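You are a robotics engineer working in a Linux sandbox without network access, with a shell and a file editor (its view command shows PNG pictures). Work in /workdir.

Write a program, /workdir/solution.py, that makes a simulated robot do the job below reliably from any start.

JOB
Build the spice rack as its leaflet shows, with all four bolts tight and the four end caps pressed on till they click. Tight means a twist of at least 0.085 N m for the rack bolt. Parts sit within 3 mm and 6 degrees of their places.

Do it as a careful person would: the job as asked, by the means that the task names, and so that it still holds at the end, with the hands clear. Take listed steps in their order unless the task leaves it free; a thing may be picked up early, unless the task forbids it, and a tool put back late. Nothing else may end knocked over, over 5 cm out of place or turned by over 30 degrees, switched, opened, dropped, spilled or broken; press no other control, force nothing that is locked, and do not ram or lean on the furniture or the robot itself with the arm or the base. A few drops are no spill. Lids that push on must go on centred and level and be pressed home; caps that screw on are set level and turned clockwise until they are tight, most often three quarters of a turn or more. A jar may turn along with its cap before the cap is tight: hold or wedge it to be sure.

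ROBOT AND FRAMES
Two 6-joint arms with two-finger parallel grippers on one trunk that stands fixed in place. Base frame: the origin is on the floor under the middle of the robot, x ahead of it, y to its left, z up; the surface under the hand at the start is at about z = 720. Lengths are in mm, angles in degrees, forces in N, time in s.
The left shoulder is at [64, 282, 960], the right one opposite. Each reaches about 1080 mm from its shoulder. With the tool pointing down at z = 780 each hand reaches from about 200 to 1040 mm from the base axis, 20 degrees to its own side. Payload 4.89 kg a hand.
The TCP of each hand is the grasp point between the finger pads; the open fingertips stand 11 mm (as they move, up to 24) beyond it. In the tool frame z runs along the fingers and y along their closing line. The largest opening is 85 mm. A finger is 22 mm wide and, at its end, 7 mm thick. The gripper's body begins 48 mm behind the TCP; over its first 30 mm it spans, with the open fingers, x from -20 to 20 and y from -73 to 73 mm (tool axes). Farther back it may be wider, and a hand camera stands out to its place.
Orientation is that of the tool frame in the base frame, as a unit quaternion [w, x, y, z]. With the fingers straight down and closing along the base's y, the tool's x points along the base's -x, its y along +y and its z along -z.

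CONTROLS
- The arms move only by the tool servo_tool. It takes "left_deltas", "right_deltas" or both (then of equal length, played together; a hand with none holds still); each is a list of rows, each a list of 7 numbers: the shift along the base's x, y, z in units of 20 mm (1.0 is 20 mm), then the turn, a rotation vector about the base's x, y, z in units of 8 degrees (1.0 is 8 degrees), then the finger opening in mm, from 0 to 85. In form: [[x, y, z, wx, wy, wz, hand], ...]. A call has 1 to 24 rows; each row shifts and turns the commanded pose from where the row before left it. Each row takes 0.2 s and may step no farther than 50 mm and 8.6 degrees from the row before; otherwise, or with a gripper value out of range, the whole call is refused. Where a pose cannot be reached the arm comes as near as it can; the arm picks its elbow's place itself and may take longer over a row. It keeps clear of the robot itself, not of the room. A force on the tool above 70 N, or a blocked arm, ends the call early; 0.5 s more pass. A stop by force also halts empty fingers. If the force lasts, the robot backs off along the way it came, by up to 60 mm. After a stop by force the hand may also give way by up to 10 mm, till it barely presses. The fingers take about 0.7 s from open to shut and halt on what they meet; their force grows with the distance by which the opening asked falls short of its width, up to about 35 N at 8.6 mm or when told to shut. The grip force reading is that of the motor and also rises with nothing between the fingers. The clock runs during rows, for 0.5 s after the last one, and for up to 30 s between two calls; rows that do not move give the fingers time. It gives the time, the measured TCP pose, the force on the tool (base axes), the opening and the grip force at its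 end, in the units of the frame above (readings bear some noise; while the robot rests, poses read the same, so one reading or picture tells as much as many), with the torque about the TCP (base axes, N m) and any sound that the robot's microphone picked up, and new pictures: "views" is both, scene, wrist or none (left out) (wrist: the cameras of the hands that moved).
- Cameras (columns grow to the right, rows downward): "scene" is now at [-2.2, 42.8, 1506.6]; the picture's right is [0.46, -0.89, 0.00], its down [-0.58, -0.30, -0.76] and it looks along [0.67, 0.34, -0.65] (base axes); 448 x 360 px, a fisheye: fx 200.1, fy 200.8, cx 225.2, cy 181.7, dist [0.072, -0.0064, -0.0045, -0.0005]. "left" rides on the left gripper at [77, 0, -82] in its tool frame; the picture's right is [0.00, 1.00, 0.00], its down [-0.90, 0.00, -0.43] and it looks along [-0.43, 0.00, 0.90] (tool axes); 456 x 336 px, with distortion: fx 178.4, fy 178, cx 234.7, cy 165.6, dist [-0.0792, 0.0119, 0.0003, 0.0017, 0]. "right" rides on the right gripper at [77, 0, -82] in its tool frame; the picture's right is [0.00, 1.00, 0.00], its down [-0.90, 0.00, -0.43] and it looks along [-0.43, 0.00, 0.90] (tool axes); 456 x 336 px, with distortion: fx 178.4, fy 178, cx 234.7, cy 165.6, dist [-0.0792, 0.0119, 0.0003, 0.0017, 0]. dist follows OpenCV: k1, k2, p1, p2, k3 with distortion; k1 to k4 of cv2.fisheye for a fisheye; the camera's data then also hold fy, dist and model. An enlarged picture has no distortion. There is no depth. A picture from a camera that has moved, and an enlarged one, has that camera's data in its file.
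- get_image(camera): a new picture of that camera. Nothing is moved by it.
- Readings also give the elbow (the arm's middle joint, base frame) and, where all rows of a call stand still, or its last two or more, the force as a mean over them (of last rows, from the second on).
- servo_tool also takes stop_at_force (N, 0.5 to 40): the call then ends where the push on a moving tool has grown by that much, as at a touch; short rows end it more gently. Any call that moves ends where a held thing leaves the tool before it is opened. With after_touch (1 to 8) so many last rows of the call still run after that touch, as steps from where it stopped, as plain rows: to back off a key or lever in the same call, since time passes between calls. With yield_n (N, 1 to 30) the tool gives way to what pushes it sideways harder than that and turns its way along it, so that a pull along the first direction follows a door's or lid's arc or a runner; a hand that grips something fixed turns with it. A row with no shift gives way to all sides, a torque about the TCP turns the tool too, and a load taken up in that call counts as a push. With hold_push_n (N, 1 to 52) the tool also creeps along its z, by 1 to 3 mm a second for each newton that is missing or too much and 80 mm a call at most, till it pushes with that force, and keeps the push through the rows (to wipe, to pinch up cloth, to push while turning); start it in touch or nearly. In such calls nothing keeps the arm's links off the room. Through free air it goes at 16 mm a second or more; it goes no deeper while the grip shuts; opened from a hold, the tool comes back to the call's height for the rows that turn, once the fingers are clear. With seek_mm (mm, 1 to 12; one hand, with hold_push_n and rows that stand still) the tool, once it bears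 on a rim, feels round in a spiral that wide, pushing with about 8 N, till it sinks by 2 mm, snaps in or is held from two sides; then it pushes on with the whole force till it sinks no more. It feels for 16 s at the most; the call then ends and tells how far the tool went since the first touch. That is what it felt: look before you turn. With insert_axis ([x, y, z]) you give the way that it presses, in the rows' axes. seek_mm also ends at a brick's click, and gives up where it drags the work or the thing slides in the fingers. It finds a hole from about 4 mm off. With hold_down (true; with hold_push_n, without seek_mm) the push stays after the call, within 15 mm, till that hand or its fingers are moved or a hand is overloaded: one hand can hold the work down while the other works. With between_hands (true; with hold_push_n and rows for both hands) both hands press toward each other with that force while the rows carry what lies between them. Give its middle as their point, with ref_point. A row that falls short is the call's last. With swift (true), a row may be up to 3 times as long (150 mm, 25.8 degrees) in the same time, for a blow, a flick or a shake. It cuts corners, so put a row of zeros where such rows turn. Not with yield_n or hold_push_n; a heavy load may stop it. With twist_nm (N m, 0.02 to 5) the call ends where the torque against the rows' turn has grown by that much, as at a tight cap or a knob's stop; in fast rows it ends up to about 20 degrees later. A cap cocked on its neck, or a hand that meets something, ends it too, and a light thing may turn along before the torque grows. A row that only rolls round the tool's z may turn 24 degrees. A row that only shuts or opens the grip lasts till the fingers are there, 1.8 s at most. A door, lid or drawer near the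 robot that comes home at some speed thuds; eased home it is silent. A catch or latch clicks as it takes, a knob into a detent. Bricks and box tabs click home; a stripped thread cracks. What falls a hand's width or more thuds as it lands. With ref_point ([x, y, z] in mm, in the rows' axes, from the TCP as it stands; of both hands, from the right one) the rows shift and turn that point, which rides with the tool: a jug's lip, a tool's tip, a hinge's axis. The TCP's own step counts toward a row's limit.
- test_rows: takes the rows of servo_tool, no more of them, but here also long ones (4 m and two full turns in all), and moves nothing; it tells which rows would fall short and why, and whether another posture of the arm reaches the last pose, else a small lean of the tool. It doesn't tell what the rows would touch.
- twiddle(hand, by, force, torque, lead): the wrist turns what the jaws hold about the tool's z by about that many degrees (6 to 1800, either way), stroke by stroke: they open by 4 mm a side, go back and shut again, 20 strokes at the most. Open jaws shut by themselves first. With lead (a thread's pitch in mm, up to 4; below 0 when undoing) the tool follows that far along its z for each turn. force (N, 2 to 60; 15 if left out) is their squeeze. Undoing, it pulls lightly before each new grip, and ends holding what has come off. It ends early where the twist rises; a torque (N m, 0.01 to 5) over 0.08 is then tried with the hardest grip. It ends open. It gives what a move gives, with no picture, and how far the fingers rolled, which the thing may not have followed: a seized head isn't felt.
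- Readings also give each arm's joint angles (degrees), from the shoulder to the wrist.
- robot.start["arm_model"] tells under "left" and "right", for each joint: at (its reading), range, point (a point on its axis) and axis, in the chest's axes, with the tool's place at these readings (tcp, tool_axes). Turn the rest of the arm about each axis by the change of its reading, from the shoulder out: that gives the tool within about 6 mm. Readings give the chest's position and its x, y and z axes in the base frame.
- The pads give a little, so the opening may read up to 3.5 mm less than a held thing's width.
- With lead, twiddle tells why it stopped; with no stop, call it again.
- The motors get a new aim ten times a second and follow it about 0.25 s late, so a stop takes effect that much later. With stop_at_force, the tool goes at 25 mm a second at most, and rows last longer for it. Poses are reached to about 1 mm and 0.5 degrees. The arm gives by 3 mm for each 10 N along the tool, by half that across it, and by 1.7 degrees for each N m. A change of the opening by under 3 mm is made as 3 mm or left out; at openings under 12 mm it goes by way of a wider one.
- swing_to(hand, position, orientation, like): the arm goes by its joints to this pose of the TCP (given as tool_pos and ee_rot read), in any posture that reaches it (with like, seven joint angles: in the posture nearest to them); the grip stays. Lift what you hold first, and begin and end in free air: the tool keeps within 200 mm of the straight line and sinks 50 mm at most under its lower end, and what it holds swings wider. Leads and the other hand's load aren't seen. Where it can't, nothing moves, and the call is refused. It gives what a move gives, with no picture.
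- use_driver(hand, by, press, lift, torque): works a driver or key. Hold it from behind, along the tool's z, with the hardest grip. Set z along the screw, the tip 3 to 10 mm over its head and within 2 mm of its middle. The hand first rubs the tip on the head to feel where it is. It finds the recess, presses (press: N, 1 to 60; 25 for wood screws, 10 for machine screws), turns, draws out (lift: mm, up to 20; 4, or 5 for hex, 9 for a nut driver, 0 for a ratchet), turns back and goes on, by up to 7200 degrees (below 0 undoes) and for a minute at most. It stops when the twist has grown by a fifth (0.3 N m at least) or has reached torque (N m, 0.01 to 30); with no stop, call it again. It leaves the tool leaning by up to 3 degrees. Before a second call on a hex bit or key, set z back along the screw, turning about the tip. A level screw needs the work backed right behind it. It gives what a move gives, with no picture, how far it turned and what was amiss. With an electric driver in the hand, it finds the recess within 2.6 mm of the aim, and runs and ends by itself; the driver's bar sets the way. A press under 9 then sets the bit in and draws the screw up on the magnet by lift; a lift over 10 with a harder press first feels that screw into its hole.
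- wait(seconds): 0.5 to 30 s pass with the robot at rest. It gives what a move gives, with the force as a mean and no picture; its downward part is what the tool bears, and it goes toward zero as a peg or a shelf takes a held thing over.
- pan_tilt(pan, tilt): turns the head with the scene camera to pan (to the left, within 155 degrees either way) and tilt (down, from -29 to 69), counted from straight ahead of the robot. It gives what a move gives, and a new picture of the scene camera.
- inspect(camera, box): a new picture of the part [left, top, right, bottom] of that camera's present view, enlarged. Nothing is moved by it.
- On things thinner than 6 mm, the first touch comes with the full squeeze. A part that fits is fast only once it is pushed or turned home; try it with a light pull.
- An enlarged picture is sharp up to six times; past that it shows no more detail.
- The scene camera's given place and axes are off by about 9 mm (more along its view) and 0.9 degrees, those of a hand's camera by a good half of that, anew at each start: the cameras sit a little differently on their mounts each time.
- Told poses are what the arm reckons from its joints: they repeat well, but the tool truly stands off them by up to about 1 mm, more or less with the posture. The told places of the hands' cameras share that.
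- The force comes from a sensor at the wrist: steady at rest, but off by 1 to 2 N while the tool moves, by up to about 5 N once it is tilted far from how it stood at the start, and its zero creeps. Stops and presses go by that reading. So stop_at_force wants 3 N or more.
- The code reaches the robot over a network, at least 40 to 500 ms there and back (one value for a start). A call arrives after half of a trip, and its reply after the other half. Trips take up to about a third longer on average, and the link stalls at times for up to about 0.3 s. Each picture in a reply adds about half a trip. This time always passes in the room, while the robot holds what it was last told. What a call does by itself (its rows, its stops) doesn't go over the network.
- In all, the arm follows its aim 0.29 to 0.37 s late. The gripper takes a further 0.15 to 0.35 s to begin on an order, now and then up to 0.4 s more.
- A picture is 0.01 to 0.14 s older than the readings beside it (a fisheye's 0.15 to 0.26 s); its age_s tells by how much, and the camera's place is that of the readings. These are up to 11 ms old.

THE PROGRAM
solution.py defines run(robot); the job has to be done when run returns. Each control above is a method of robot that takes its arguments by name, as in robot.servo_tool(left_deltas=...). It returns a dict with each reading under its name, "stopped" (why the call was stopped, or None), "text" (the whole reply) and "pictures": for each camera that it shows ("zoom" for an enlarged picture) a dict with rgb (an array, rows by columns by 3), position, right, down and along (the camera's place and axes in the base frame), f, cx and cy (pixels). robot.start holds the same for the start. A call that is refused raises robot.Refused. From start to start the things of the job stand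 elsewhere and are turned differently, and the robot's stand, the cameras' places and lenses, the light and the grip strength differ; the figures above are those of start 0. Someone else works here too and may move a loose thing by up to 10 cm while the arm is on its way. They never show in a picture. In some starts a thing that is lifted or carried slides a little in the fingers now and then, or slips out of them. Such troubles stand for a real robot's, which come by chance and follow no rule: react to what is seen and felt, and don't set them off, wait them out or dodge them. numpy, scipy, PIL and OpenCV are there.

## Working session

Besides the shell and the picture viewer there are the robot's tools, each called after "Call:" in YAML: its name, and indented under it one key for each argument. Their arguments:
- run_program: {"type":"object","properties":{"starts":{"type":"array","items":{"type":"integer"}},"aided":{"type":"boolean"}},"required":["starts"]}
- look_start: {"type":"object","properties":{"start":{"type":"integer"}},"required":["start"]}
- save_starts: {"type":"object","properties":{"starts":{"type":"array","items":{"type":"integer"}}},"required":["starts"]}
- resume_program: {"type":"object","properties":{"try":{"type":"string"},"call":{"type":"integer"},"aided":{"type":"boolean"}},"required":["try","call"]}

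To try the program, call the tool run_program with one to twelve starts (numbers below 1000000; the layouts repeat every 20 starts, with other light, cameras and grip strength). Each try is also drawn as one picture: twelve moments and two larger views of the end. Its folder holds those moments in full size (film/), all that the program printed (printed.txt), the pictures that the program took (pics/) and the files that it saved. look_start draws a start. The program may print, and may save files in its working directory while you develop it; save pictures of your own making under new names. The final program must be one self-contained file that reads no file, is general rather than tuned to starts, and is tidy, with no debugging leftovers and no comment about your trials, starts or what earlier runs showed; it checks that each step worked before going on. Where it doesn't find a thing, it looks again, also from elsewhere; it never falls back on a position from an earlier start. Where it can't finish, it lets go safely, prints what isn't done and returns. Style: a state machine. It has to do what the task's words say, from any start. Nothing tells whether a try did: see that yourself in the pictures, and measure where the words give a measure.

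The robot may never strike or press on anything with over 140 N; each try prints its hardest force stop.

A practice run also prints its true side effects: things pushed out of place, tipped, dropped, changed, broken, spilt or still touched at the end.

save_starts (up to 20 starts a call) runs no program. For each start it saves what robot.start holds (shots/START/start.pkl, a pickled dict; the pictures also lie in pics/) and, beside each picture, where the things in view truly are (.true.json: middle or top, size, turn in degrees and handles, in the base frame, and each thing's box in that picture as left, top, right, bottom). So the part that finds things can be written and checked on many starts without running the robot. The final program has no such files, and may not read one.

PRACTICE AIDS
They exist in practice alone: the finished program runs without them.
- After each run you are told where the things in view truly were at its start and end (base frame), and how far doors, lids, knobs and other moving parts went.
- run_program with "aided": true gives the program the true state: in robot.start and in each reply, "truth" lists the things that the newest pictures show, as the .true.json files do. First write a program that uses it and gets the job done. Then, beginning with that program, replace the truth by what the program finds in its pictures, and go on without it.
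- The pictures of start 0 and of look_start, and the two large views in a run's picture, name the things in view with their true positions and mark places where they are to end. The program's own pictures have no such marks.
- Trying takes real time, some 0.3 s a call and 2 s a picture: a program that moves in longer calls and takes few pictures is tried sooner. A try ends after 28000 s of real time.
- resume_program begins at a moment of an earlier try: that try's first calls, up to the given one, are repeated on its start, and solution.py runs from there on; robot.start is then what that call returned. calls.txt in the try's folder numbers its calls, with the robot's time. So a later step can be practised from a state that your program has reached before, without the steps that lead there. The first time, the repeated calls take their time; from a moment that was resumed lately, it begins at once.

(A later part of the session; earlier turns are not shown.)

View /tmp/m.png

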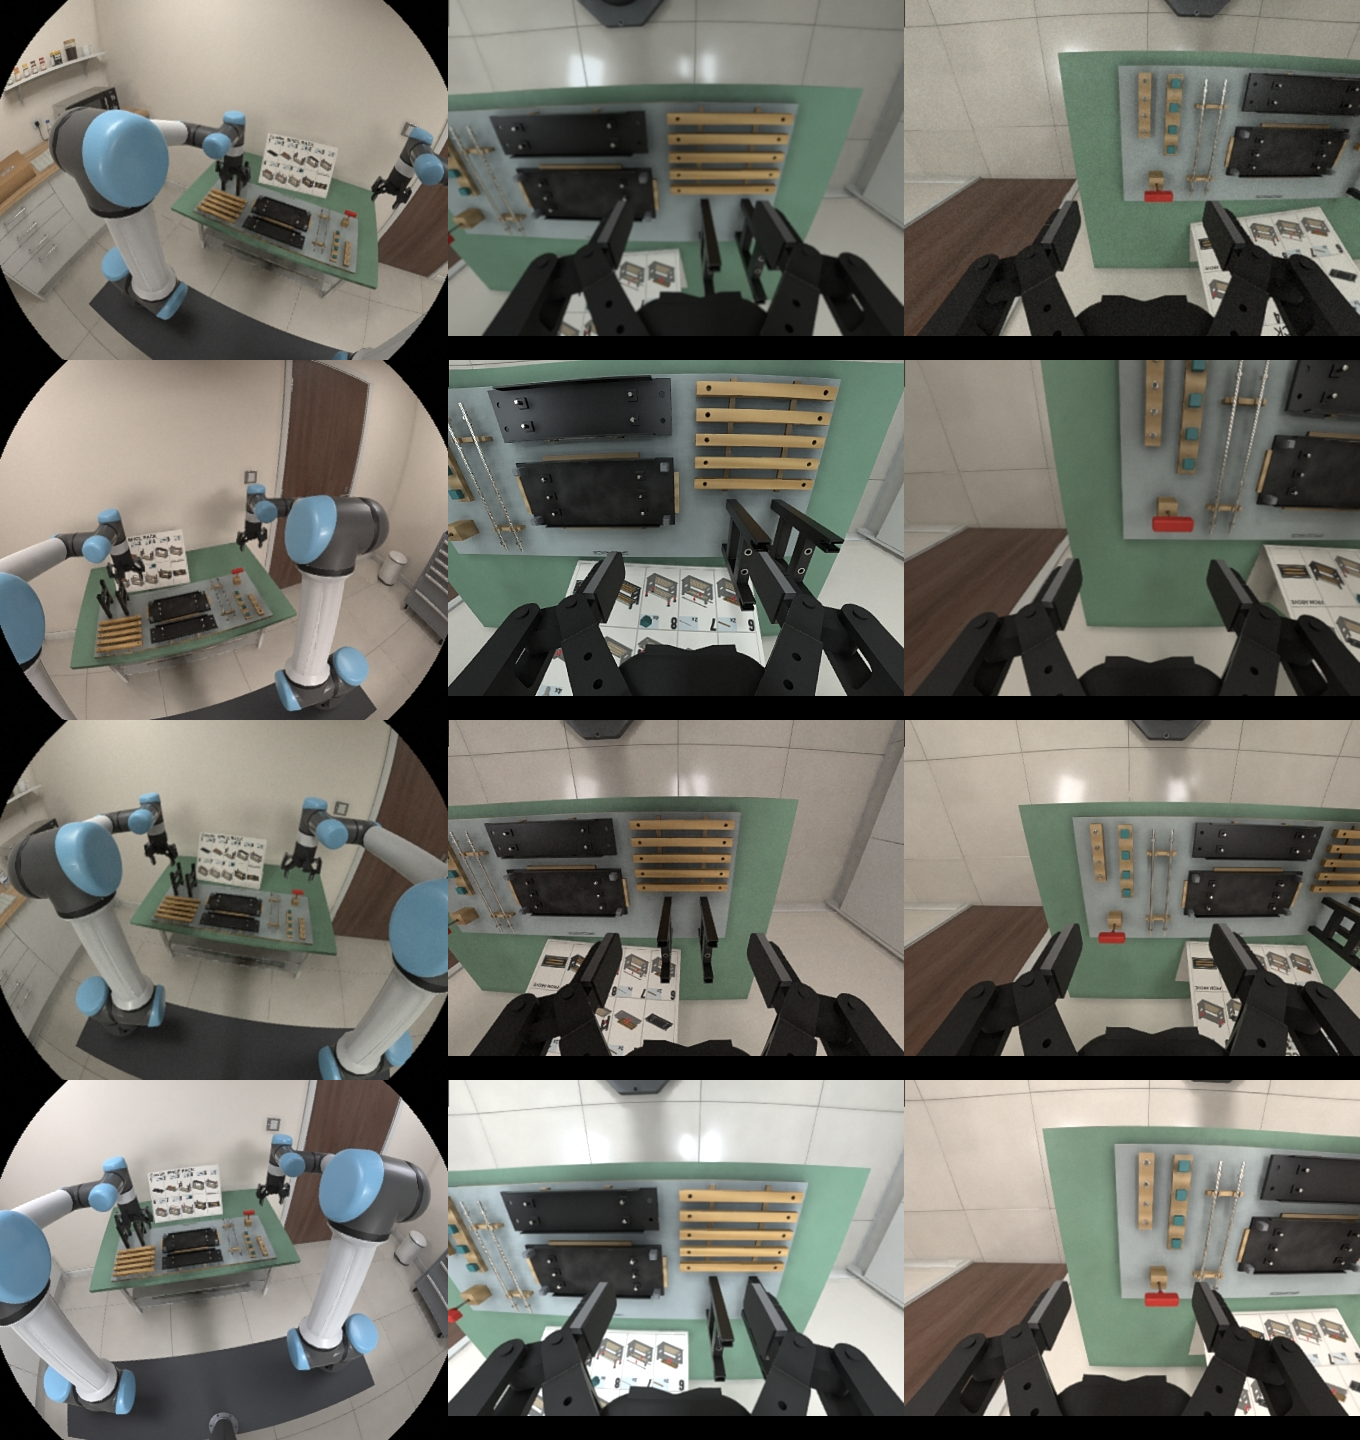

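```bash
cd /workdir && python3 -c "
import json,pickle
for i in range(20):
    th={}
    for c in ['scene','left','right']:
        for t in json.load(open(f'shots/{i}/pics/000_{c}.true.json'))['things']:
            th[(t['name'],tuple(t['centre']))]=t
    s=pickle.load(open(f'shots/{i}/start.pkl','rb'))
    u=[t for t in th.values() if t['name']=='upper shelf']
    print(i,s['left_tool_pos'],s['right_tool_pos'],u[0]['centre'],u[0]['yaw'],sorted(set(t['name'] for t in th.values())-{'bamboo slat','end cap','guard rod','side frame','upper shelf','rack bolt','red hex key'}), s['pictures']['left']['f'], s['pictures']['left']['rgb'].shape,s['pictures']['right']['f'],s['pictures']['scene']['f'],s['pictures']['scene']['position'])
"
cat > solution.py <<'EOF'
import numpy as np
def run(robot):
    r=robot.pan_tilt(pan=0,tilt=40)
    for t in r.get('truth',[]): print(t)
    print(r.keys())
    p=r['pictures']['scene']
    def proj(P):
        import cv2
        d=np.array(P)-p['position']
        c=np.array([d@p['right'],d@p['down'],d@p['along']])
        th=np.arctan2(np.hypot(c[0],c[1]),c[2]);k=p['dist']
        td=th*(1+k[0]*th**2+k[1]*th**4+k[2]*th**6+k[3]*th**8)
        return p['cx']+p['f']*td*c[0]/np.hypot(c[0],c[1]),p['cy']+p['fy']*td*c[1]/np.hypot(c[0],c[1])
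    u,v=proj([930,80,850])
    print(u,v)
    r=robot.inspect(camera='scene',box=[int(u-45),int(v-36),int(u+45),int(v+36)])
    print({k:(v if k!='rgb' else v.shape) for k,v in r['pictures']['zoom'].items()})
    r=robot.inspect(camera='scene',box=[int(u-110),int(v),int(u+110),int(v+110)])
    r=robot.inspect(camera='left',box=[0,90,230,260])
    print({k:(v if k!='rgb' else v.shape) for k,v in r['pictures']['zoom'].items()})
    r=robot.inspect(camera='left',box=[200,90,360,320])
    r=robot.inspect(camera='right',box=[210,60,340,210])
    print(r['text'])
EOF
```

```text
0 [568.3, 301.8, 971.6] [632.5, -295.2, 1061.2] [570.0, 80.0, 755.0] -90.0 ['spice rack base'] 178.4 (336, 456, 3) 178.4 200.1 [  -2.2   42.8 1506.6]
1 [643.6, 150.5, 984.4] [691.1, -402.5, 990.1] [520.0, -20.0, 755.0] -90.0 [] 178.4 (336, 456, 3) 178.4 200.1 [   8.8  -32.4 1520.9]
2 [638.4, 427.1, 1055.7] [623.0, -136.9, 1067.3] [620.0, 130.0, 755.0] -90.0 ['spice rack board'] 178.4 (336, 456, 3) 178.4 200.1 [   6.1   18.7 1500.2]
3 [618.6, 222.8, 984.2] [680.4, -352.4, 992.2] [620.0, 30.0, 755.0] -90.0 [] 178.4 (336, 456, 3) 178.4 200.1 [  -4.2  -15.  1489.7]
4 [544.0, 135.0, 1065.4] [633.7, -354.0, 1073.8] [570.0, -20.0, 755.0] -90.0 [] 178.4 (336, 456, 3) 178.4 200.1 [ -21.4  -25.1 1475.1]
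5 [581.5, 212.5, 1050.1] [622.9, -270.5, 992.9] [620.0, 30.0, 755.0] -90.0 [] 178.4 (336, 456, 3) 178.4 200.1 [   3.9   37.9 1514.1]
6 [570.9, 372.1, 1017.4] [548.3, -116.7, 1032.5] [470.0, 130.0, 755.0] -90.0 [] 178.4 (336, 456, 3) 178.4 200.1 [ -13.6   33.7 1485.7]
7 [611.3, 118.6, 1055.2] [518.7, -343.8, 1024.0] [470.0, -20.0, 755.0] -90.0 [] 178.4 (336, 456, 3) 178.4 200.1 [ 1.0000e+00 -6.0000e-01  1.4947e+03]
8 [588.4, 207.2, 989.5] [536.2, -164.4, 1049.5] [520.0, 80.0, 755.0] -90.0 ['spice rack base'] 178.4 (336, 456, 3) 178.4 200.1 [   6.    45.  1528.4]
9 [691.7, 206.6, 999.6] [616.6, -483.8, 973.9] [670.0, -70.0, 755.0] -90.0 [] 178.4 (336, 456, 3) 178.4 200.1 [ -19.4   13.3 1473.9]
10 [717.8, 256.8, 972.1] [581.7, -273.6, 982.8] [520.0, 30.0, 755.0] -90.0 [] 178.4 (336, 456, 3) 178.4 200.1 [  10.7  -26.8 1521.6]
11 [654.2, 312.9, 1016.1] [641.2, -294.3, 1017.4] [620.0, 30.0, 755.0] -90.0 ['spice rack base'] 178.4 (336, 456, 3) 178.4 200.1 [ -18.6    6.7 1473.7]
12 [679.7, 275.2, 1032.1] [543.7, -245.1, 1015.1] [570.0, 30.0, 755.0] -90.0 ['spice rack base'] 178.4 (336, 456, 3) 178.4 200.1 [ -12.    17.4 1481.5]
13 [637.1, 326.3, 1063.7] [616.4, -301.2, 1068.1] [670.0, 80.0, 755.0] -90.0 [] 178.4 (336, 456, 3) 178.4 200.1 [  15.6   23.3 1537.3]
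14 [724.6, 320.1, 986.3] [609.0, -149.7, 1048.9] [570.0, 130.0, 755.0] -90.0 ['spice rack base'] 178.4 (336, 456, 3) 178.4 200.1 [  -8.4   37.3 1493.6]
15 [531.2, 179.2, 1067.6] [515.2, -219.2, 1075.4] [620.0, 80.0, 755.0] -90.0 ['spice rack base'] 178.4 (336, 456, 3) 178.4 200.1 [   3.5   45.9 1522.1]
16 [622.8, 216.4, 1003.9] [638.4, -380.4, 1016.0] [620.0, 30.0, 755.0] -90.0 [] 178.4 (336, 456, 3) 178.4 200.1 [   5.7    8.3 1503. ]
17 [578.1, 190.3, 1037.7] [628.2, -374.2, 1003.7] [520.0, -20.0, 755.0] -90.0 [] 178.4 (336, 456, 3) 178.4 200.1 [  -8.8    5.4 1482.8]
18 [654.0, 202.2, 1000.1] [543.1, -366.7, 1026.3] [670.0, -20.0, 755.0] -90.0 ['spice rack base', 'spice rack board'] 178.4 (336, 456, 3) 178.4 200.1 [   7.2    3.  1505. ]
19 [538.7, 155.9, 1077.4] [594.7, -395.7, 1081.2] [620.0, -20.0, 755.0] -90.0 ['spice rack base'] 178.4 (336, 456, 3) 178.4 200.1 [   3.5   14.5 1500.5]
```

Call:
run_program:
  starts: [0]
  aided: true

```text
start 0: the program ran to its end; ended at 5 s after 6 calls; force stops 0; side effects: none; picture: runs/003_start0/film.png
truly, at the start (base frame, mm): bamboo slat middle [545.0, 375.0, 748.0], turned -90.0 degrees; bamboo slat middle [581.0, 375.0, 748.0], turned -90.0 degrees; bamboo slat middle [617.0, 375.0, 748.0], turned -90.0 degrees; bamboo slat middle [653.0, 375.0, 748.0], turned -90.0 degrees; bamboo slat middle [689.0, 375.0, 748.0], turned -90.0 degrees; side frame middle [782.0, 430.0, 815.0], turned -90.0 degrees; guard rod middle [690.0, -120.0, 754.0], turned 0.0 degrees; side frame middle [782.0, 340.0, 815.0], turned -90.0 degrees; guard rod middle [690.0, -160.0, 754.0], turned 0.0 degrees; upper shelf middle [570.0, 80.0, 755.0], turned -90.0 degrees; end cap middle [555.0, -222.0, 748.0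], turned -90.0 degrees; end cap middle [603.0, -222.0, 748.0], turned -90.0 degrees; end cap middle [651.0, -222.0, 748.0], turned -90.0 degrees; end cap middle [699.0, -222.0, 748.0], turned -90.0 degrees; red hex key middle [780.0, -255.0, 787.0], turned 0.0 degrees; spice rack base middle [710.0, 80.0, 750.0], turned -90.0 degrees
truly, at the end (base frame, mm): bamboo slat middle [545.0, 375.0, 748.0], turned -90.0 degrees; bamboo slat middle [581.0, 375.0, 748.0], turned -90.0 degrees; bamboo slat middle [617.0, 375.0, 748.0], turned -90.0 degrees; bamboo slat middle [653.0, 375.0, 748.0], turned -90.0 degrees; bamboo slat middle [689.0, 375.0, 748.0], turned -90.0 degrees; side frame middle [782.0, 430.0, 815.0], turned -90.0 degrees; guard rod middle [690.0, -120.0, 754.0], turned 0.0 degrees; side frame middle [782.0, 340.0, 815.0], turned -90.0 degrees; guard rod middle [690.0, -160.0, 754.0], turned 0.0 degrees; upper shelf middle [570.0, 80.0, 755.0], turned -90.0 degrees; rack bolt middle [550.0, -285.0, 749.0], turned -90.0 degrees; end cap middle [555.0, -222.0, 748.0], turned -90.0 degrees; rack bolt middle [585.0, -285.0, 749.0], turned -90.0 degrees; end cap middle [603.0, -222.0, 748.0], turned -90.0 degrees; rack bolt middle [620.0, -285.0, 749.0], turned -90.0 degrees; end cap middle [651.0, -222.0, 748.0], turned -90.0 degrees
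15.0], 'size': [19.0, 119.0, 160.0], 'yaw': -90.0, 'tilt': 0, 'foot_top_z': [735.0, 895.0]}
{'name': 'guard rod', 'centre': [690.0, -120.0, 754.0], 'size': [289.0, 12.0, 12.0], 'yaw': 0.0, 'tilt': 9, 'foot_top_z': [747.0, 761.0]}
{'name': 'side frame', 'centre': [782.0, 340.0, 815.0], 'size': [19.0, 119.0, 160.0], 'yaw': -90.0, 'tilt': 0, 'foot_top_z': [735.0, 895.0]}
{'name': 'guard rod', 'centre': [690.0, -160.0, 754.0], 'size': [289.0, 12.0, 12.0], 'yaw': 0.0, 'tilt': 9, 'foot_top_z': [747.0, 761.0]}
{'name': 'upper shelf', 'centre': [570.0, 80.0, 755.0], 'size': [297.0, 79.0, 25.0], 'yaw': -90.0, 'tilt': 0, 'foot_top_z': [743.0, 768.0]}
{'name': 'end cap', 'centre': [555.0, -222.0, 748.0], 'size': [19.0, 19.0, 19.0], 'yaw': -90.0, 'tilt': 0, 'foot_top_z': [739.0, 758.0]}
{'name': 'end cap', 'centre': [603.0, -222.0, 748.0], 'size': [19.0, 19.0, 19.0], 'yaw': -90.0, 'tilt': 0, 'foot_top_z': [739.0, 758.0]}
{'name': 'end cap', 'centre': [651.0, -222.0, 748.0], 'size': [19.0, 19.0, 19.0], 'yaw': -90.0, 'tilt': 0, 'foot_top_z': [739.0, 758.0]}
{'name': 'end cap', 'centre': [699.0, -222.0, 748.0], 'size': [19.0, 19.0, 19.0], 'yaw': -90.0, 'tilt': 0, 'foot_top_z': [739.0, 758.0]}
{'name': 'red hex key', 'centre': [780.0, -255.0, 787.0], 'size': [20.0, 62.0, 95.0], 'yaw': 0.0, 'tilt': 0, 'foot_top_z': [740.0, 835.0]}
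{'name': 'spice rack base', 'centre': [710.0, 80.0, 750.0], 'size': [300.0, 130.0, 30.0], 'yaw': -90.0, 'tilt': 0, 'foot_top_z': [735.0, 765.0]}
dict_keys(['stopped', 'text', 'time', 'left_tool_pos', 'left_ee_rot', 'left_ft_force', 'left_torque', 'left_opening', 'left_grasp_force', 'left_joint angles', 'left_elbow', 'right_tool_pos', 'right_ee_rot', 'right_ft_force', 'right_torque', 'right_opening', 'right_grasp_force', 'right_joint angles', 'right_elbow', 'chest position', 'chest axes', 'head pan, tilt', 'truth', 'pictures'])
211.2223678240611 166.19691114980836
{'position': array([8.9000e+00, 1.0000e-01, 1.5081e+03]), 'right': array([ 8.e-04, -1.e+00,  0.e+00]), 'down': array([-6.424e-01, -5.000e-04, -7.664e-01]), 'along': array([ 7.664e-01,  6.000e-04, -6.424e-01]), 'f': 961.2, 'cx': 296.2, 'cy': 302.9, 'age_s': 0.207, 'rgb': (448, 448, 3)}
{'position': array([ 491.1,  301.6, 1052.4]), 'right': array([-0.0018,  1.    ,  0.0022]), 'down': array([9.026e-01, 6.000e-04, 4.304e-01]), 'along': array([ 0.4304,  0.0027, -0.9026]), 'f': 304.0, 'cx': 463.0, 'cy': 148.5, 'age_s': 0.029, 'rgb': (334, 456, 3)}
2.12 times; it has an f, cx and cy of its own
```

```bash
cd /workdir && ls -R runs/003_start0; cat runs/003_start0/calls.txt
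```

```text
runs/003_start0:
calls.txt
film
film.png
pics
printed.txt
solution.py

runs/003_start0/film:
00_0s.png
01_0s.png
02_0s.png
03_2s.png
04_2s.png
05_2s.png
06_2s.png
07_2s.png
08_2s.png
09_5s.png
10_5s.png
11_5s.png

runs/003_start0/pics:
000_left.json
000_left.png
000_right.json
000_right.png
000_scene.json
000_scene.png
001_scene.json
001_scene.png
002_zoom.json
002_zoom.png
003_zoom.json
003_zoom.png
004_zoom.json
004_zoom.png
005_zoom.json
005_zoom.png
006_zoom.json
006_zoom.png
1 1.5 s pan_tilt
2 2.1 s inspect
3 2.6 s inspect
4 3.2 s inspect
5 3.8 s inspect
6 4.3 s inspect
```

View /workdir/runs/003_start0/film.png

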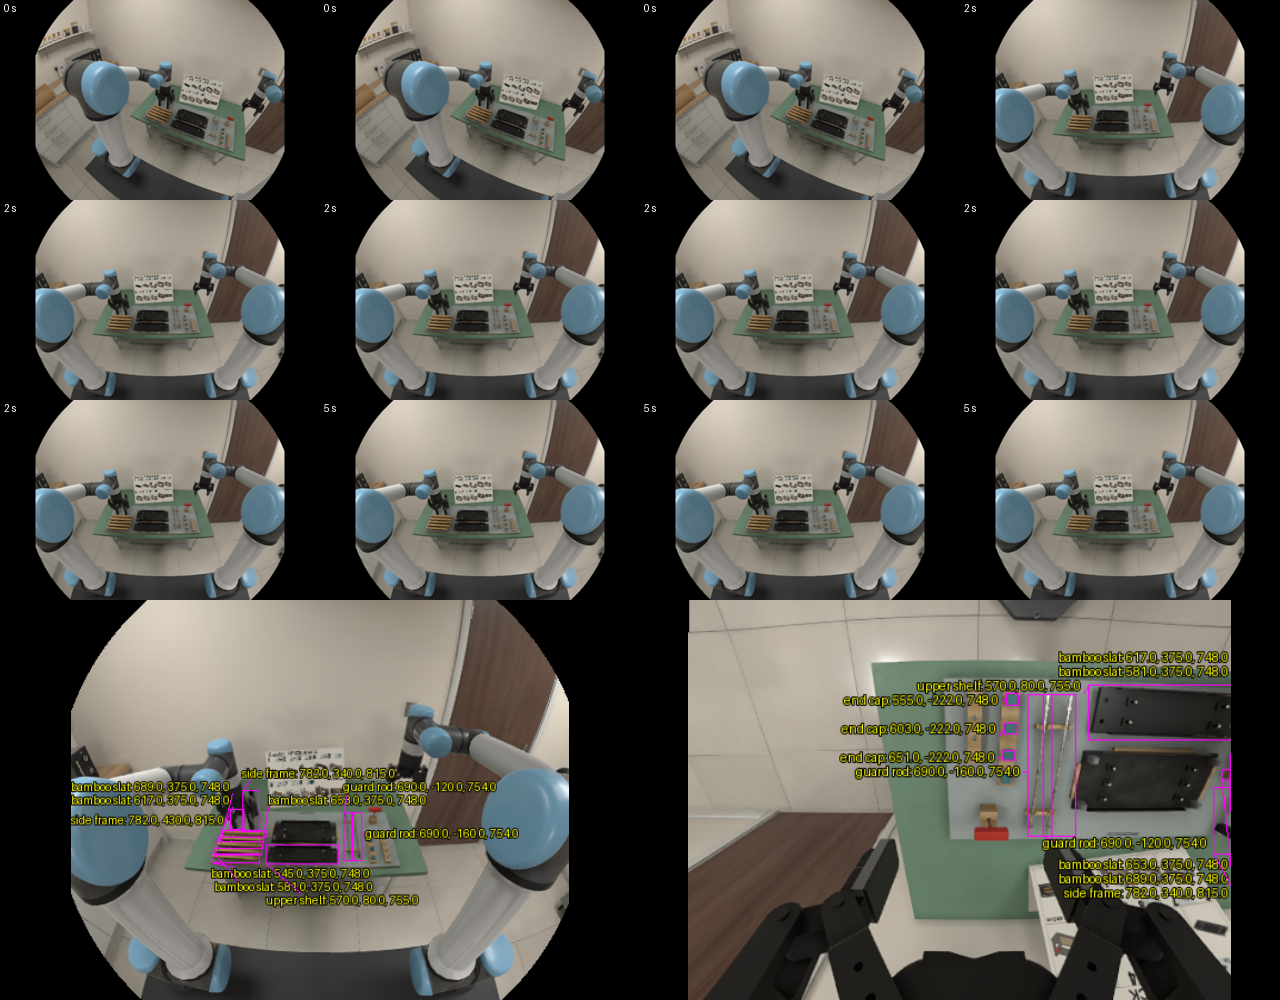

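```bash
cd /workdir && mkdir -p tools && cat > tools/mont.py <<'EOF'
#!/usr/bin/env python3
"""mont.py out cols scale files..."""
import sys
from PIL import Image, ImageDraw
out,cols,scale=sys.argv[1],int(sys.argv[2]),float(sys.argv[3])
fs=sys.argv[4:]
ims=[Image.open(f).convert('RGB') for f in fs]
ims=[im.resize((int(im.width*scale),int(im.height*scale)),Image.LANCZOS) for im in ims]
w=max(i.width for i in ims);h=max(i.height for i in ims)
rows=(len(ims)+cols-1)//cols
W=Image.new('RGB',(w*cols,h*rows))
d=ImageDraw.Draw(W)
for k,im in enumerate(ims):
    W.paste(im,((k%cols)*w,(k//cols)*h)); d.text(((k%cols)*w+3,(k//cols)*h+3),fs[k].split('/')[-1],fill=(255,255,0))
W.save(out)
EOF
chmod +x tools/mont.py; tools/mont.py /tmp/m.png 1 2.4 runs/003_start0/pics/002_zoom.png;  tools/mont.py /tmp/m2.png 2 1.6 runs/003_start0/pics/00[3-6]_zoom.png
```

```text
(no output)
```

View /tmp/m.png

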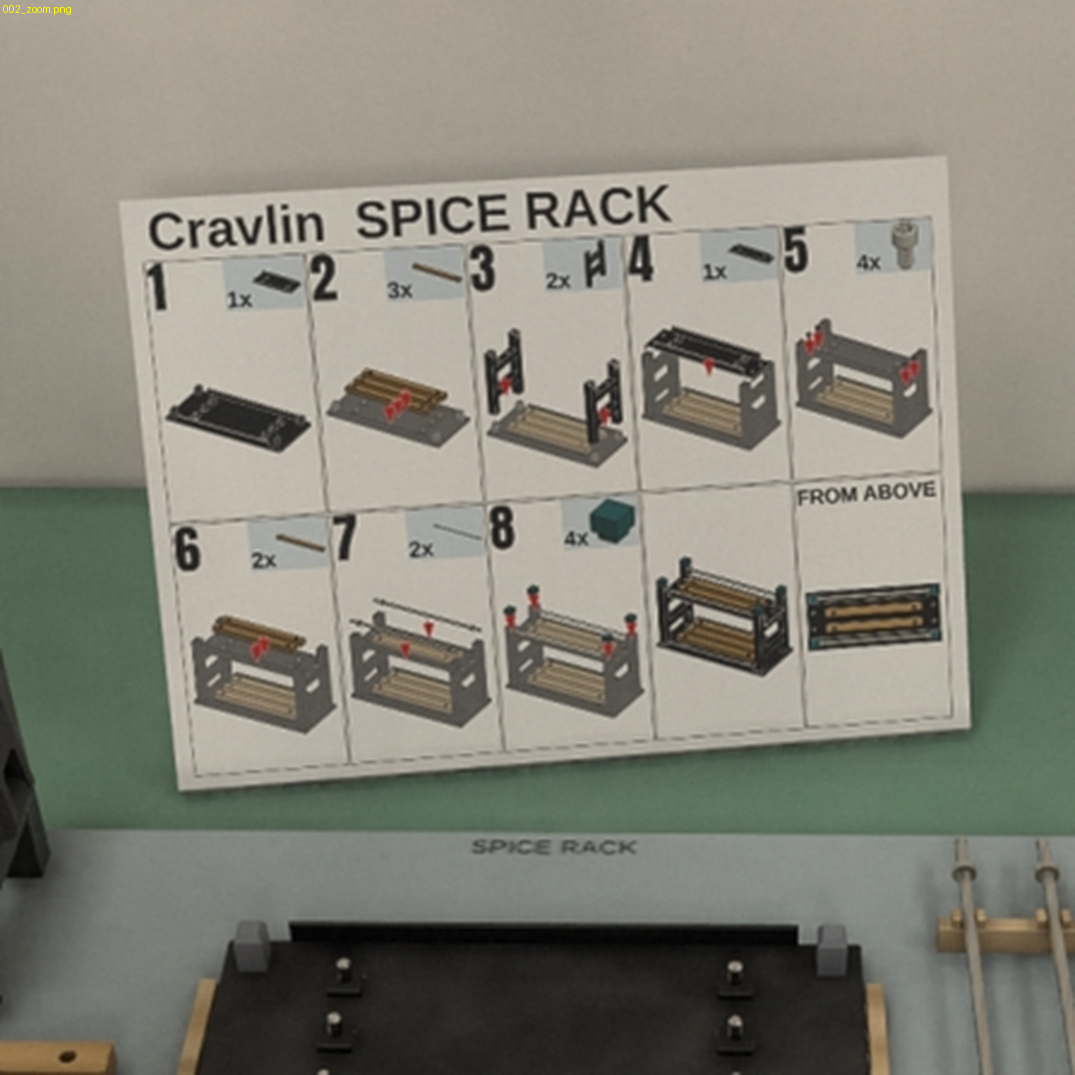

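View /tmp/m2.png

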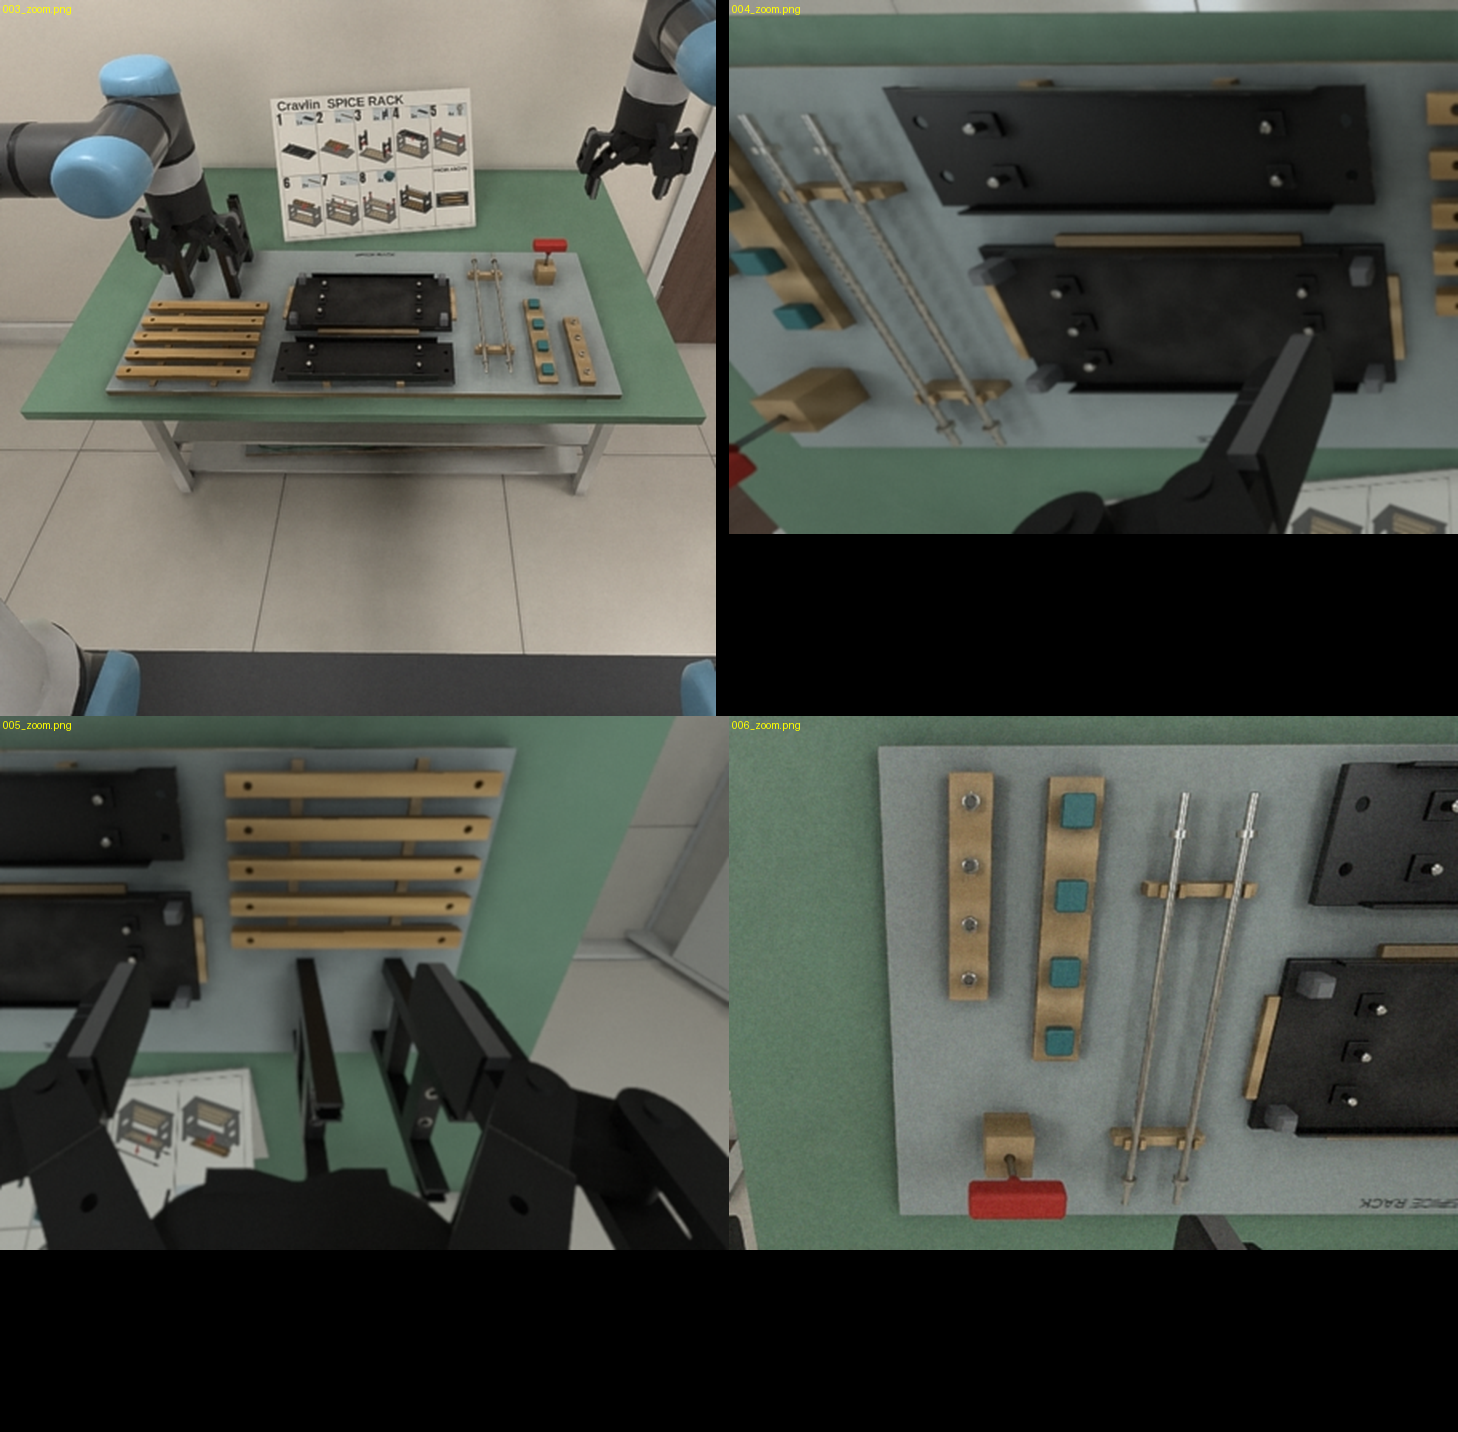

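```bash
cd /workdir && cat > tools/lib0.py <<'EOF'
import numpy as np, cv2, pickle, math
from scipy.spatial.transform import Rotation as Rot
np.set_printoptions(precision=2,suppress=True,linewidth=200)
DOWN=np.diag([-1.,1.,-1.])
def rx(a): return Rot.from_euler('x',a,degrees=True).as_matrix()
def ry(a): return Rot.from_euler('y',a,degrees=True).as_matrix()
def rz(a): return Rot.from_euler('z',a,degrees=True).as_matrix()
def q2m(q): return Rot.from_quat([q[1],q[2],q[3],q[0]]).as_matrix()
class Bot:
    def __init__(s,robot):
        s.robot=robot; s.r=robot.start
        s.open={h:min(85,robot.start[h+'_opening']) for h in('left','right')}
    def pos(s,h): return np.array(s.r[h+'_tool_pos'])
    def rot(s,h): return q2m(s.r[h+'_ee_rot'])
    def F(s,h): return np.array(s.r[h+'_ft_force'])
    def T(s,h): return np.array(s.r[h+'_torque'])
    def show(s,h,tag=''):
        print(tag,'t=%.1f'%s.r['time'],h,s.pos(h),Rot.from_matrix(s.rot(h)@DOWN.T).as_rotvec(degrees=True),'F',s.F(h),'T',s.r[h+'_torque'],'open',s.r[h+'_opening'],s.r[h+'_grasp_force'],s.r['stopped'],[l for l in s.r['text'].split('\n') if not l.startswith(('left_','right_','time','chest','head'))])
    def rows(s,h,rows,**k):
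        for i in range(0,len(rows),24):
            s.r=s.robot.servo_tool(**{h+'_deltas':[list(map(float,r)) for r in rows[i:i+24]]},**k)
            if s.r['stopped']: break
        s.open[h]=rows[-1][6]
        return s.r
    def go(s,h,p=None,R=None,o=None,step=40,pad=1,**k):
        d=np.zeros(3) if p is None else np.array(p,float)-s.pos(h)
        w=np.zeros(3) if R is None else Rot.from_matrix(R@s.rot(h).T).as_rotvec(degrees=True)
        o=s.open[h] if o is None else o
        n=max(1,math.ceil(np.linalg.norm(d)/step),math.ceil(np.linalg.norm(w)/8))
        return s.rows(h,[[*(d/n/20),*(w/n/8),o]]*n+[[0]*6+[o]]*pad,**k)
    def by(s,h,d,**k): return s.go(h,s.pos(h)+np.array(d,float),**k)
    def grip(s,h,o): return s.rows(h,[[0]*6+[o]])
    def cam(s,h):
        R=s.rot(h); 
        return dict(position=s.pos(h)+R@[77,0,-82],right=R@[0,1,0],down=R@[-.9026,0,-.4304],along=R@[-.4304,0,.9026])
    def px(s,h,P):
        c=s.cam(h); d=np.array(P,float)-c['position']; z=d@c['along']; x=d@c['right']/z; y=d@c['down']/z
        r2=x*x+y*y; k=1-.0792*r2+.0119*r2*r2
        return 234.7+178.4*x*k,165.6+178*y*k,z
    def zoom(s,h,P,half):
        u,v,z=s.px(h,P); w=max(38,178*half/z); hh=w*336/456
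        box=[int(max(0,u-w)),int(max(0,v-hh)),int(min(456,u+w)),int(min(336,v+hh))]
        return s.robot.inspect(camera=h,box=box)['pictures']['zoom']
    def aim(s,h,P,dist,R):
        c=np.array(P,float)-dist*(R@[-.4304,0,.9026])
        return c-R@[77,0,-82]
EOF
cat > /tmp/body.py <<'EOF'
def run(robot):
    b=Bot(robot)
    b.go('left',[560,380,1050]); b.show('left')
    R=ry(-25)@DOWN
    b.go('right',[760,60,1000],R); b.show('right')
    robot.get_image(camera='right')
    b.zoom('right',[930,80,830],170)
    for y in (170,80,-10):
        b.zoom('right',[940,y,860],65)
    for y in (170,80,-10):
        b.zoom('right',[910,y,780],65)
    # base, from above
    b.go('right',[700,-50,900],DOWN); b.show('right')
    b.zoom('right',[710,-30,750],90)
    b.zoom('right',[665,-40,750],40)
    b.zoom('right',[690,-140,750],180)
    b.go('right',[600,-50,860],DOWN); b.show('right')
    b.zoom('right',[570,-30,750],65)
    b.zoom('right',[580,-140,750],65)
    b.go('right',[600,-250,830],DOWN); b.show('right')
    b.zoom('right',[570,-285,750],30)
    b.zoom('right',[570,-222,750],40)
    b.zoom('right',[780,-255,790],60)
    b.go('right',[600,-250,1000],DOWN); b.show('right')
    b.go('left',[790,385,960],DOWN); b.show('left')
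    b.zoom('left',[782,385,860],110)
    b.zoom('left',[735,340,895],25)
    b.zoom('left',[782,340,850],45)
    b.go('left',[782,280,960],rz(90)@DOWN); b.show('left')
    b.zoom('left',[782,340,830],130)
    b.zoom('left',[732,340,885],30)
    b.zoom('left',[732,340,745],40)
    b.zoom('left',[617,300,750],80)
EOF
cat tools/lib0.py /tmp/body.py > solution.py
```

```text
(no output)
```

Call:
run_program:
  starts: [0]

```text
start 0: the program ran to its end; ended at 33 s after 31 calls; force stops 0; side effects: none; picture: runs/004_start0/film.png
truly, at the start (base frame, mm): bamboo slat middle [545.0, 375.0, 748.0], turned -90.0 degrees; bamboo slat middle [581.0, 375.0, 748.0], turned -90.0 degrees; bamboo slat middle [617.0, 375.0, 748.0], turned -90.0 degrees; bamboo slat middle [653.0, 375.0, 748.0], turned -90.0 degrees; bamboo slat middle [689.0, 375.0, 748.0], turned -90.0 degrees; side frame middle [782.0, 430.0, 815.0], turned -90.0 degrees; guard rod middle [690.0, -120.0, 754.0], turned 0.0 degrees; side frame middle [782.0, 340.0, 815.0], turned -90.0 degrees; guard rod middle [690.0, -160.0, 754.0], turned 0.0 degrees; upper shelf middle [570.0, 80.0, 755.0], turned -90.0 degrees; end cap middle [555.0, -222.0, 748.0], turned -90.0 degrees; end cap middle [603.0, -222.0, 748.0], turned -90.0 degrees; end cap middle [651.0, -222.0, 748.0], turned -90.0 degrees; end cap middle [699.0, -222.0, 748.0], turned -90.0 degrees; red hex key middle [780.0, -255.0, 787.0], turned 0.0 degrees; spice rack base middle [710.0, 80.0, 750.0], turned -90.0 degrees
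truly, at the end (base frame, mm): bamboo slat middle [545.0, 375.0, 748.0], turned -90.0 degrees; bamboo slat middle [581.0, 375.0, 748.0], turned -90.0 degrees; bamboo slat middle [617.0, 375.0, 748.0], turned -90.0 degrees; bamboo slat middle [653.0, 375.0, 748.0], turned -90.0 degrees; bamboo slat middle [689.0, 375.0, 748.0], turned -90.0 degrees; side frame middle [782.0, 430.0, 815.0], turned -90.0 degrees; guard rod middle [690.0, -120.0, 754.0], turned 0.0 degrees; side frame middle [782.0, 340.0, 815.0], turned -90.0 degrees; guard rod middle [690.0, -160.0, 754.0], turned 0.0 degrees; upper shelf middle [570.0, 80.0, 755.0], turned -90.0 degrees; rack bolt middle [550.0, -285.0, 749.0], turned -90.0 degrees; end cap middle [555.0, -222.0, 748.0], turned -90.0 degrees; rack bolt middle [585.0, -285.0, 749.0], turned -90.0 degrees; end cap middle [603.0, -222.0, 748.0], turned -90.0 degrees; end cap middle [651.0, -222.0, 748.0], turned -90.0 degrees; end cap middle [699.0, -222.0, 748.0], turned -90.0 degrees
 t=1.6 left [ 559.8  379.8 1050. ] [0.   0.   0.11] F [ 0.  -0.6  0.3] T [0.1, 0.0, 0.04] open 85.2 0.1 None ["left joints allow a turn about the tool's z of: [160.0, -180.0]"]
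 t=5.0 right [ 759.5   60.1 1000.4] [  0.   -24.96  -0.23] F [ 0.1  0.2 -0.2] T [-0.07, 0.02, 0.0] open 85.2 0.1 None ["right joints allow a turn about the tool's z of: [140.0, -200.0]"]
 t=11.7 right [700.6 -49.9 899.4] [ 0.23 -0.23  0.  ] F [0.1 0.3 0.2] T [-0.05, 0.03, 0.0] open 85.2 0.1 None ["right joints allow a turn about the tool's z of: [150.0, -190.0]"]
 t=15.3 right [600.5 -50.7 860. ] [-0.11  0.23  0.  ] F [ 0.3 -0.1  0.3] T [0.01, 0.03, -0.03] open 85.2 0.1 None ["right joints allow a turn about the tool's z of: [150.0, -190.0]"]
 t=18.8 right [ 599.6 -249.3  830.6] [-0.23  0.    0.  ] F [0.  0.7 0.1] T [-0.09, 0.0, -0.01] open 85.2 0.1 None ["right joints allow a turn about the tool's z of: [170.0, -170.0]"]
 t=22.8 right [ 599.4 -250.1  999.8] [ 0.23 -0.11  0.  ] F [ 0.6 -0.1 -0.5] T [0.02, 0.07, -0.01] open 85.2 0.1 None ["right joints allow a turn about the tool's z of: [170.0, -170.0]"]
 t=25.4 left [790.3 384.7 960.2] [0.   0.11 0.  ] F [0.3 0.3 0.4] T [-0.05, 0.05, 0.0] open 85.2 0.2 None ["left joints allow a turn about the tool's z of: [160.0, -180.0]"]
 t=30.8 left [781.8 280.  960.5] [-0.13  0.   90.08] F [0.3 0.3 0.3] T [-0.06, 0.06, 0.03] open 85.2 0.0 None ["left joints allow a turn about the tool's z of: [260.0, -80.0]"]
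```

```bash
cd /workdir && ls runs/004_start0/pics/*.png | tr '\n' ' '; P=runs/004_start0/pics; tools/mont.py /tmp/m.png 3 1.3 $P/00[5-9]_zoom.png $P/010_zoom.png
```

```text
runs/004_start0/pics/000_left.png runs/004_start0/pics/000_right.png runs/004_start0/pics/000_scene.png runs/004_start0/pics/004_right.png runs/004_start0/pics/005_zoom.png runs/004_start0/pics/006_zoom.png runs/004_start0/pics/007_zoom.png runs/004_start0/pics/008_zoom.png runs/004_start0/pics/009_zoom.png runs/004_start0/pics/010_zoom.png runs/004_start0/pics/011_zoom.png runs/004_start0/pics/014_zoom.png runs/004_start0/pics/015_zoom.png runs/004_start0/pics/016_zoom.png runs/004_start0/pics/018_zoom.png runs/004_start0/pics/019_zoom.png runs/004_start0/pics/022_zoom.png runs/004_start0/pics/023_zoom.png runs/004_start0/pics/024_zoom.png runs/004_start0/pics/028_zoom.png runs/004_start0/pics/029_zoom.png runs/004_start0/pics/030_zoom.png runs/004_start0/pics/033_zoom.png runs/004_start0/pics/034_zoom.png runs/004_start0/pics/035_zoom.png runs/004_start0/pics/036_zoom.png 
```

View /tmp/m.png

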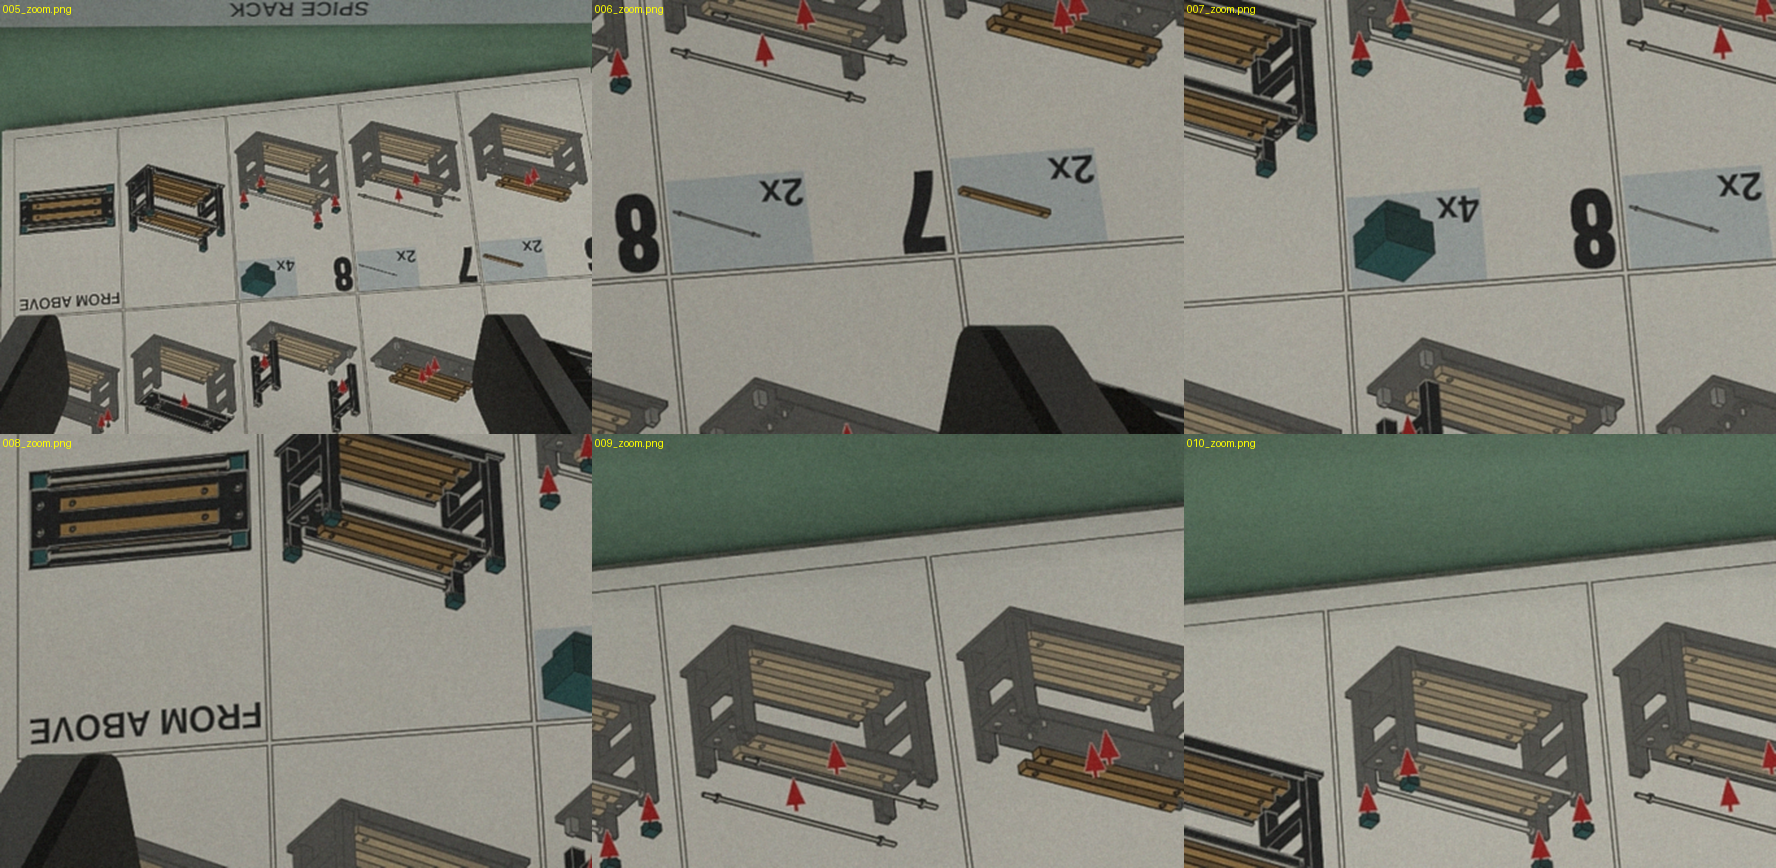

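```bash
cd /workdir && P=runs/004_start0/pics; tools/mont.py /tmp/m.png 3 1.4 $P/01[4-9]_zoom.png $P/02[2-4]_zoom.png;  tools/mont.py /tmp/m2.png 3 1.4 $P/02[89]_zoom.png $P/03*_zoom.png
```

```text
(no output)
```

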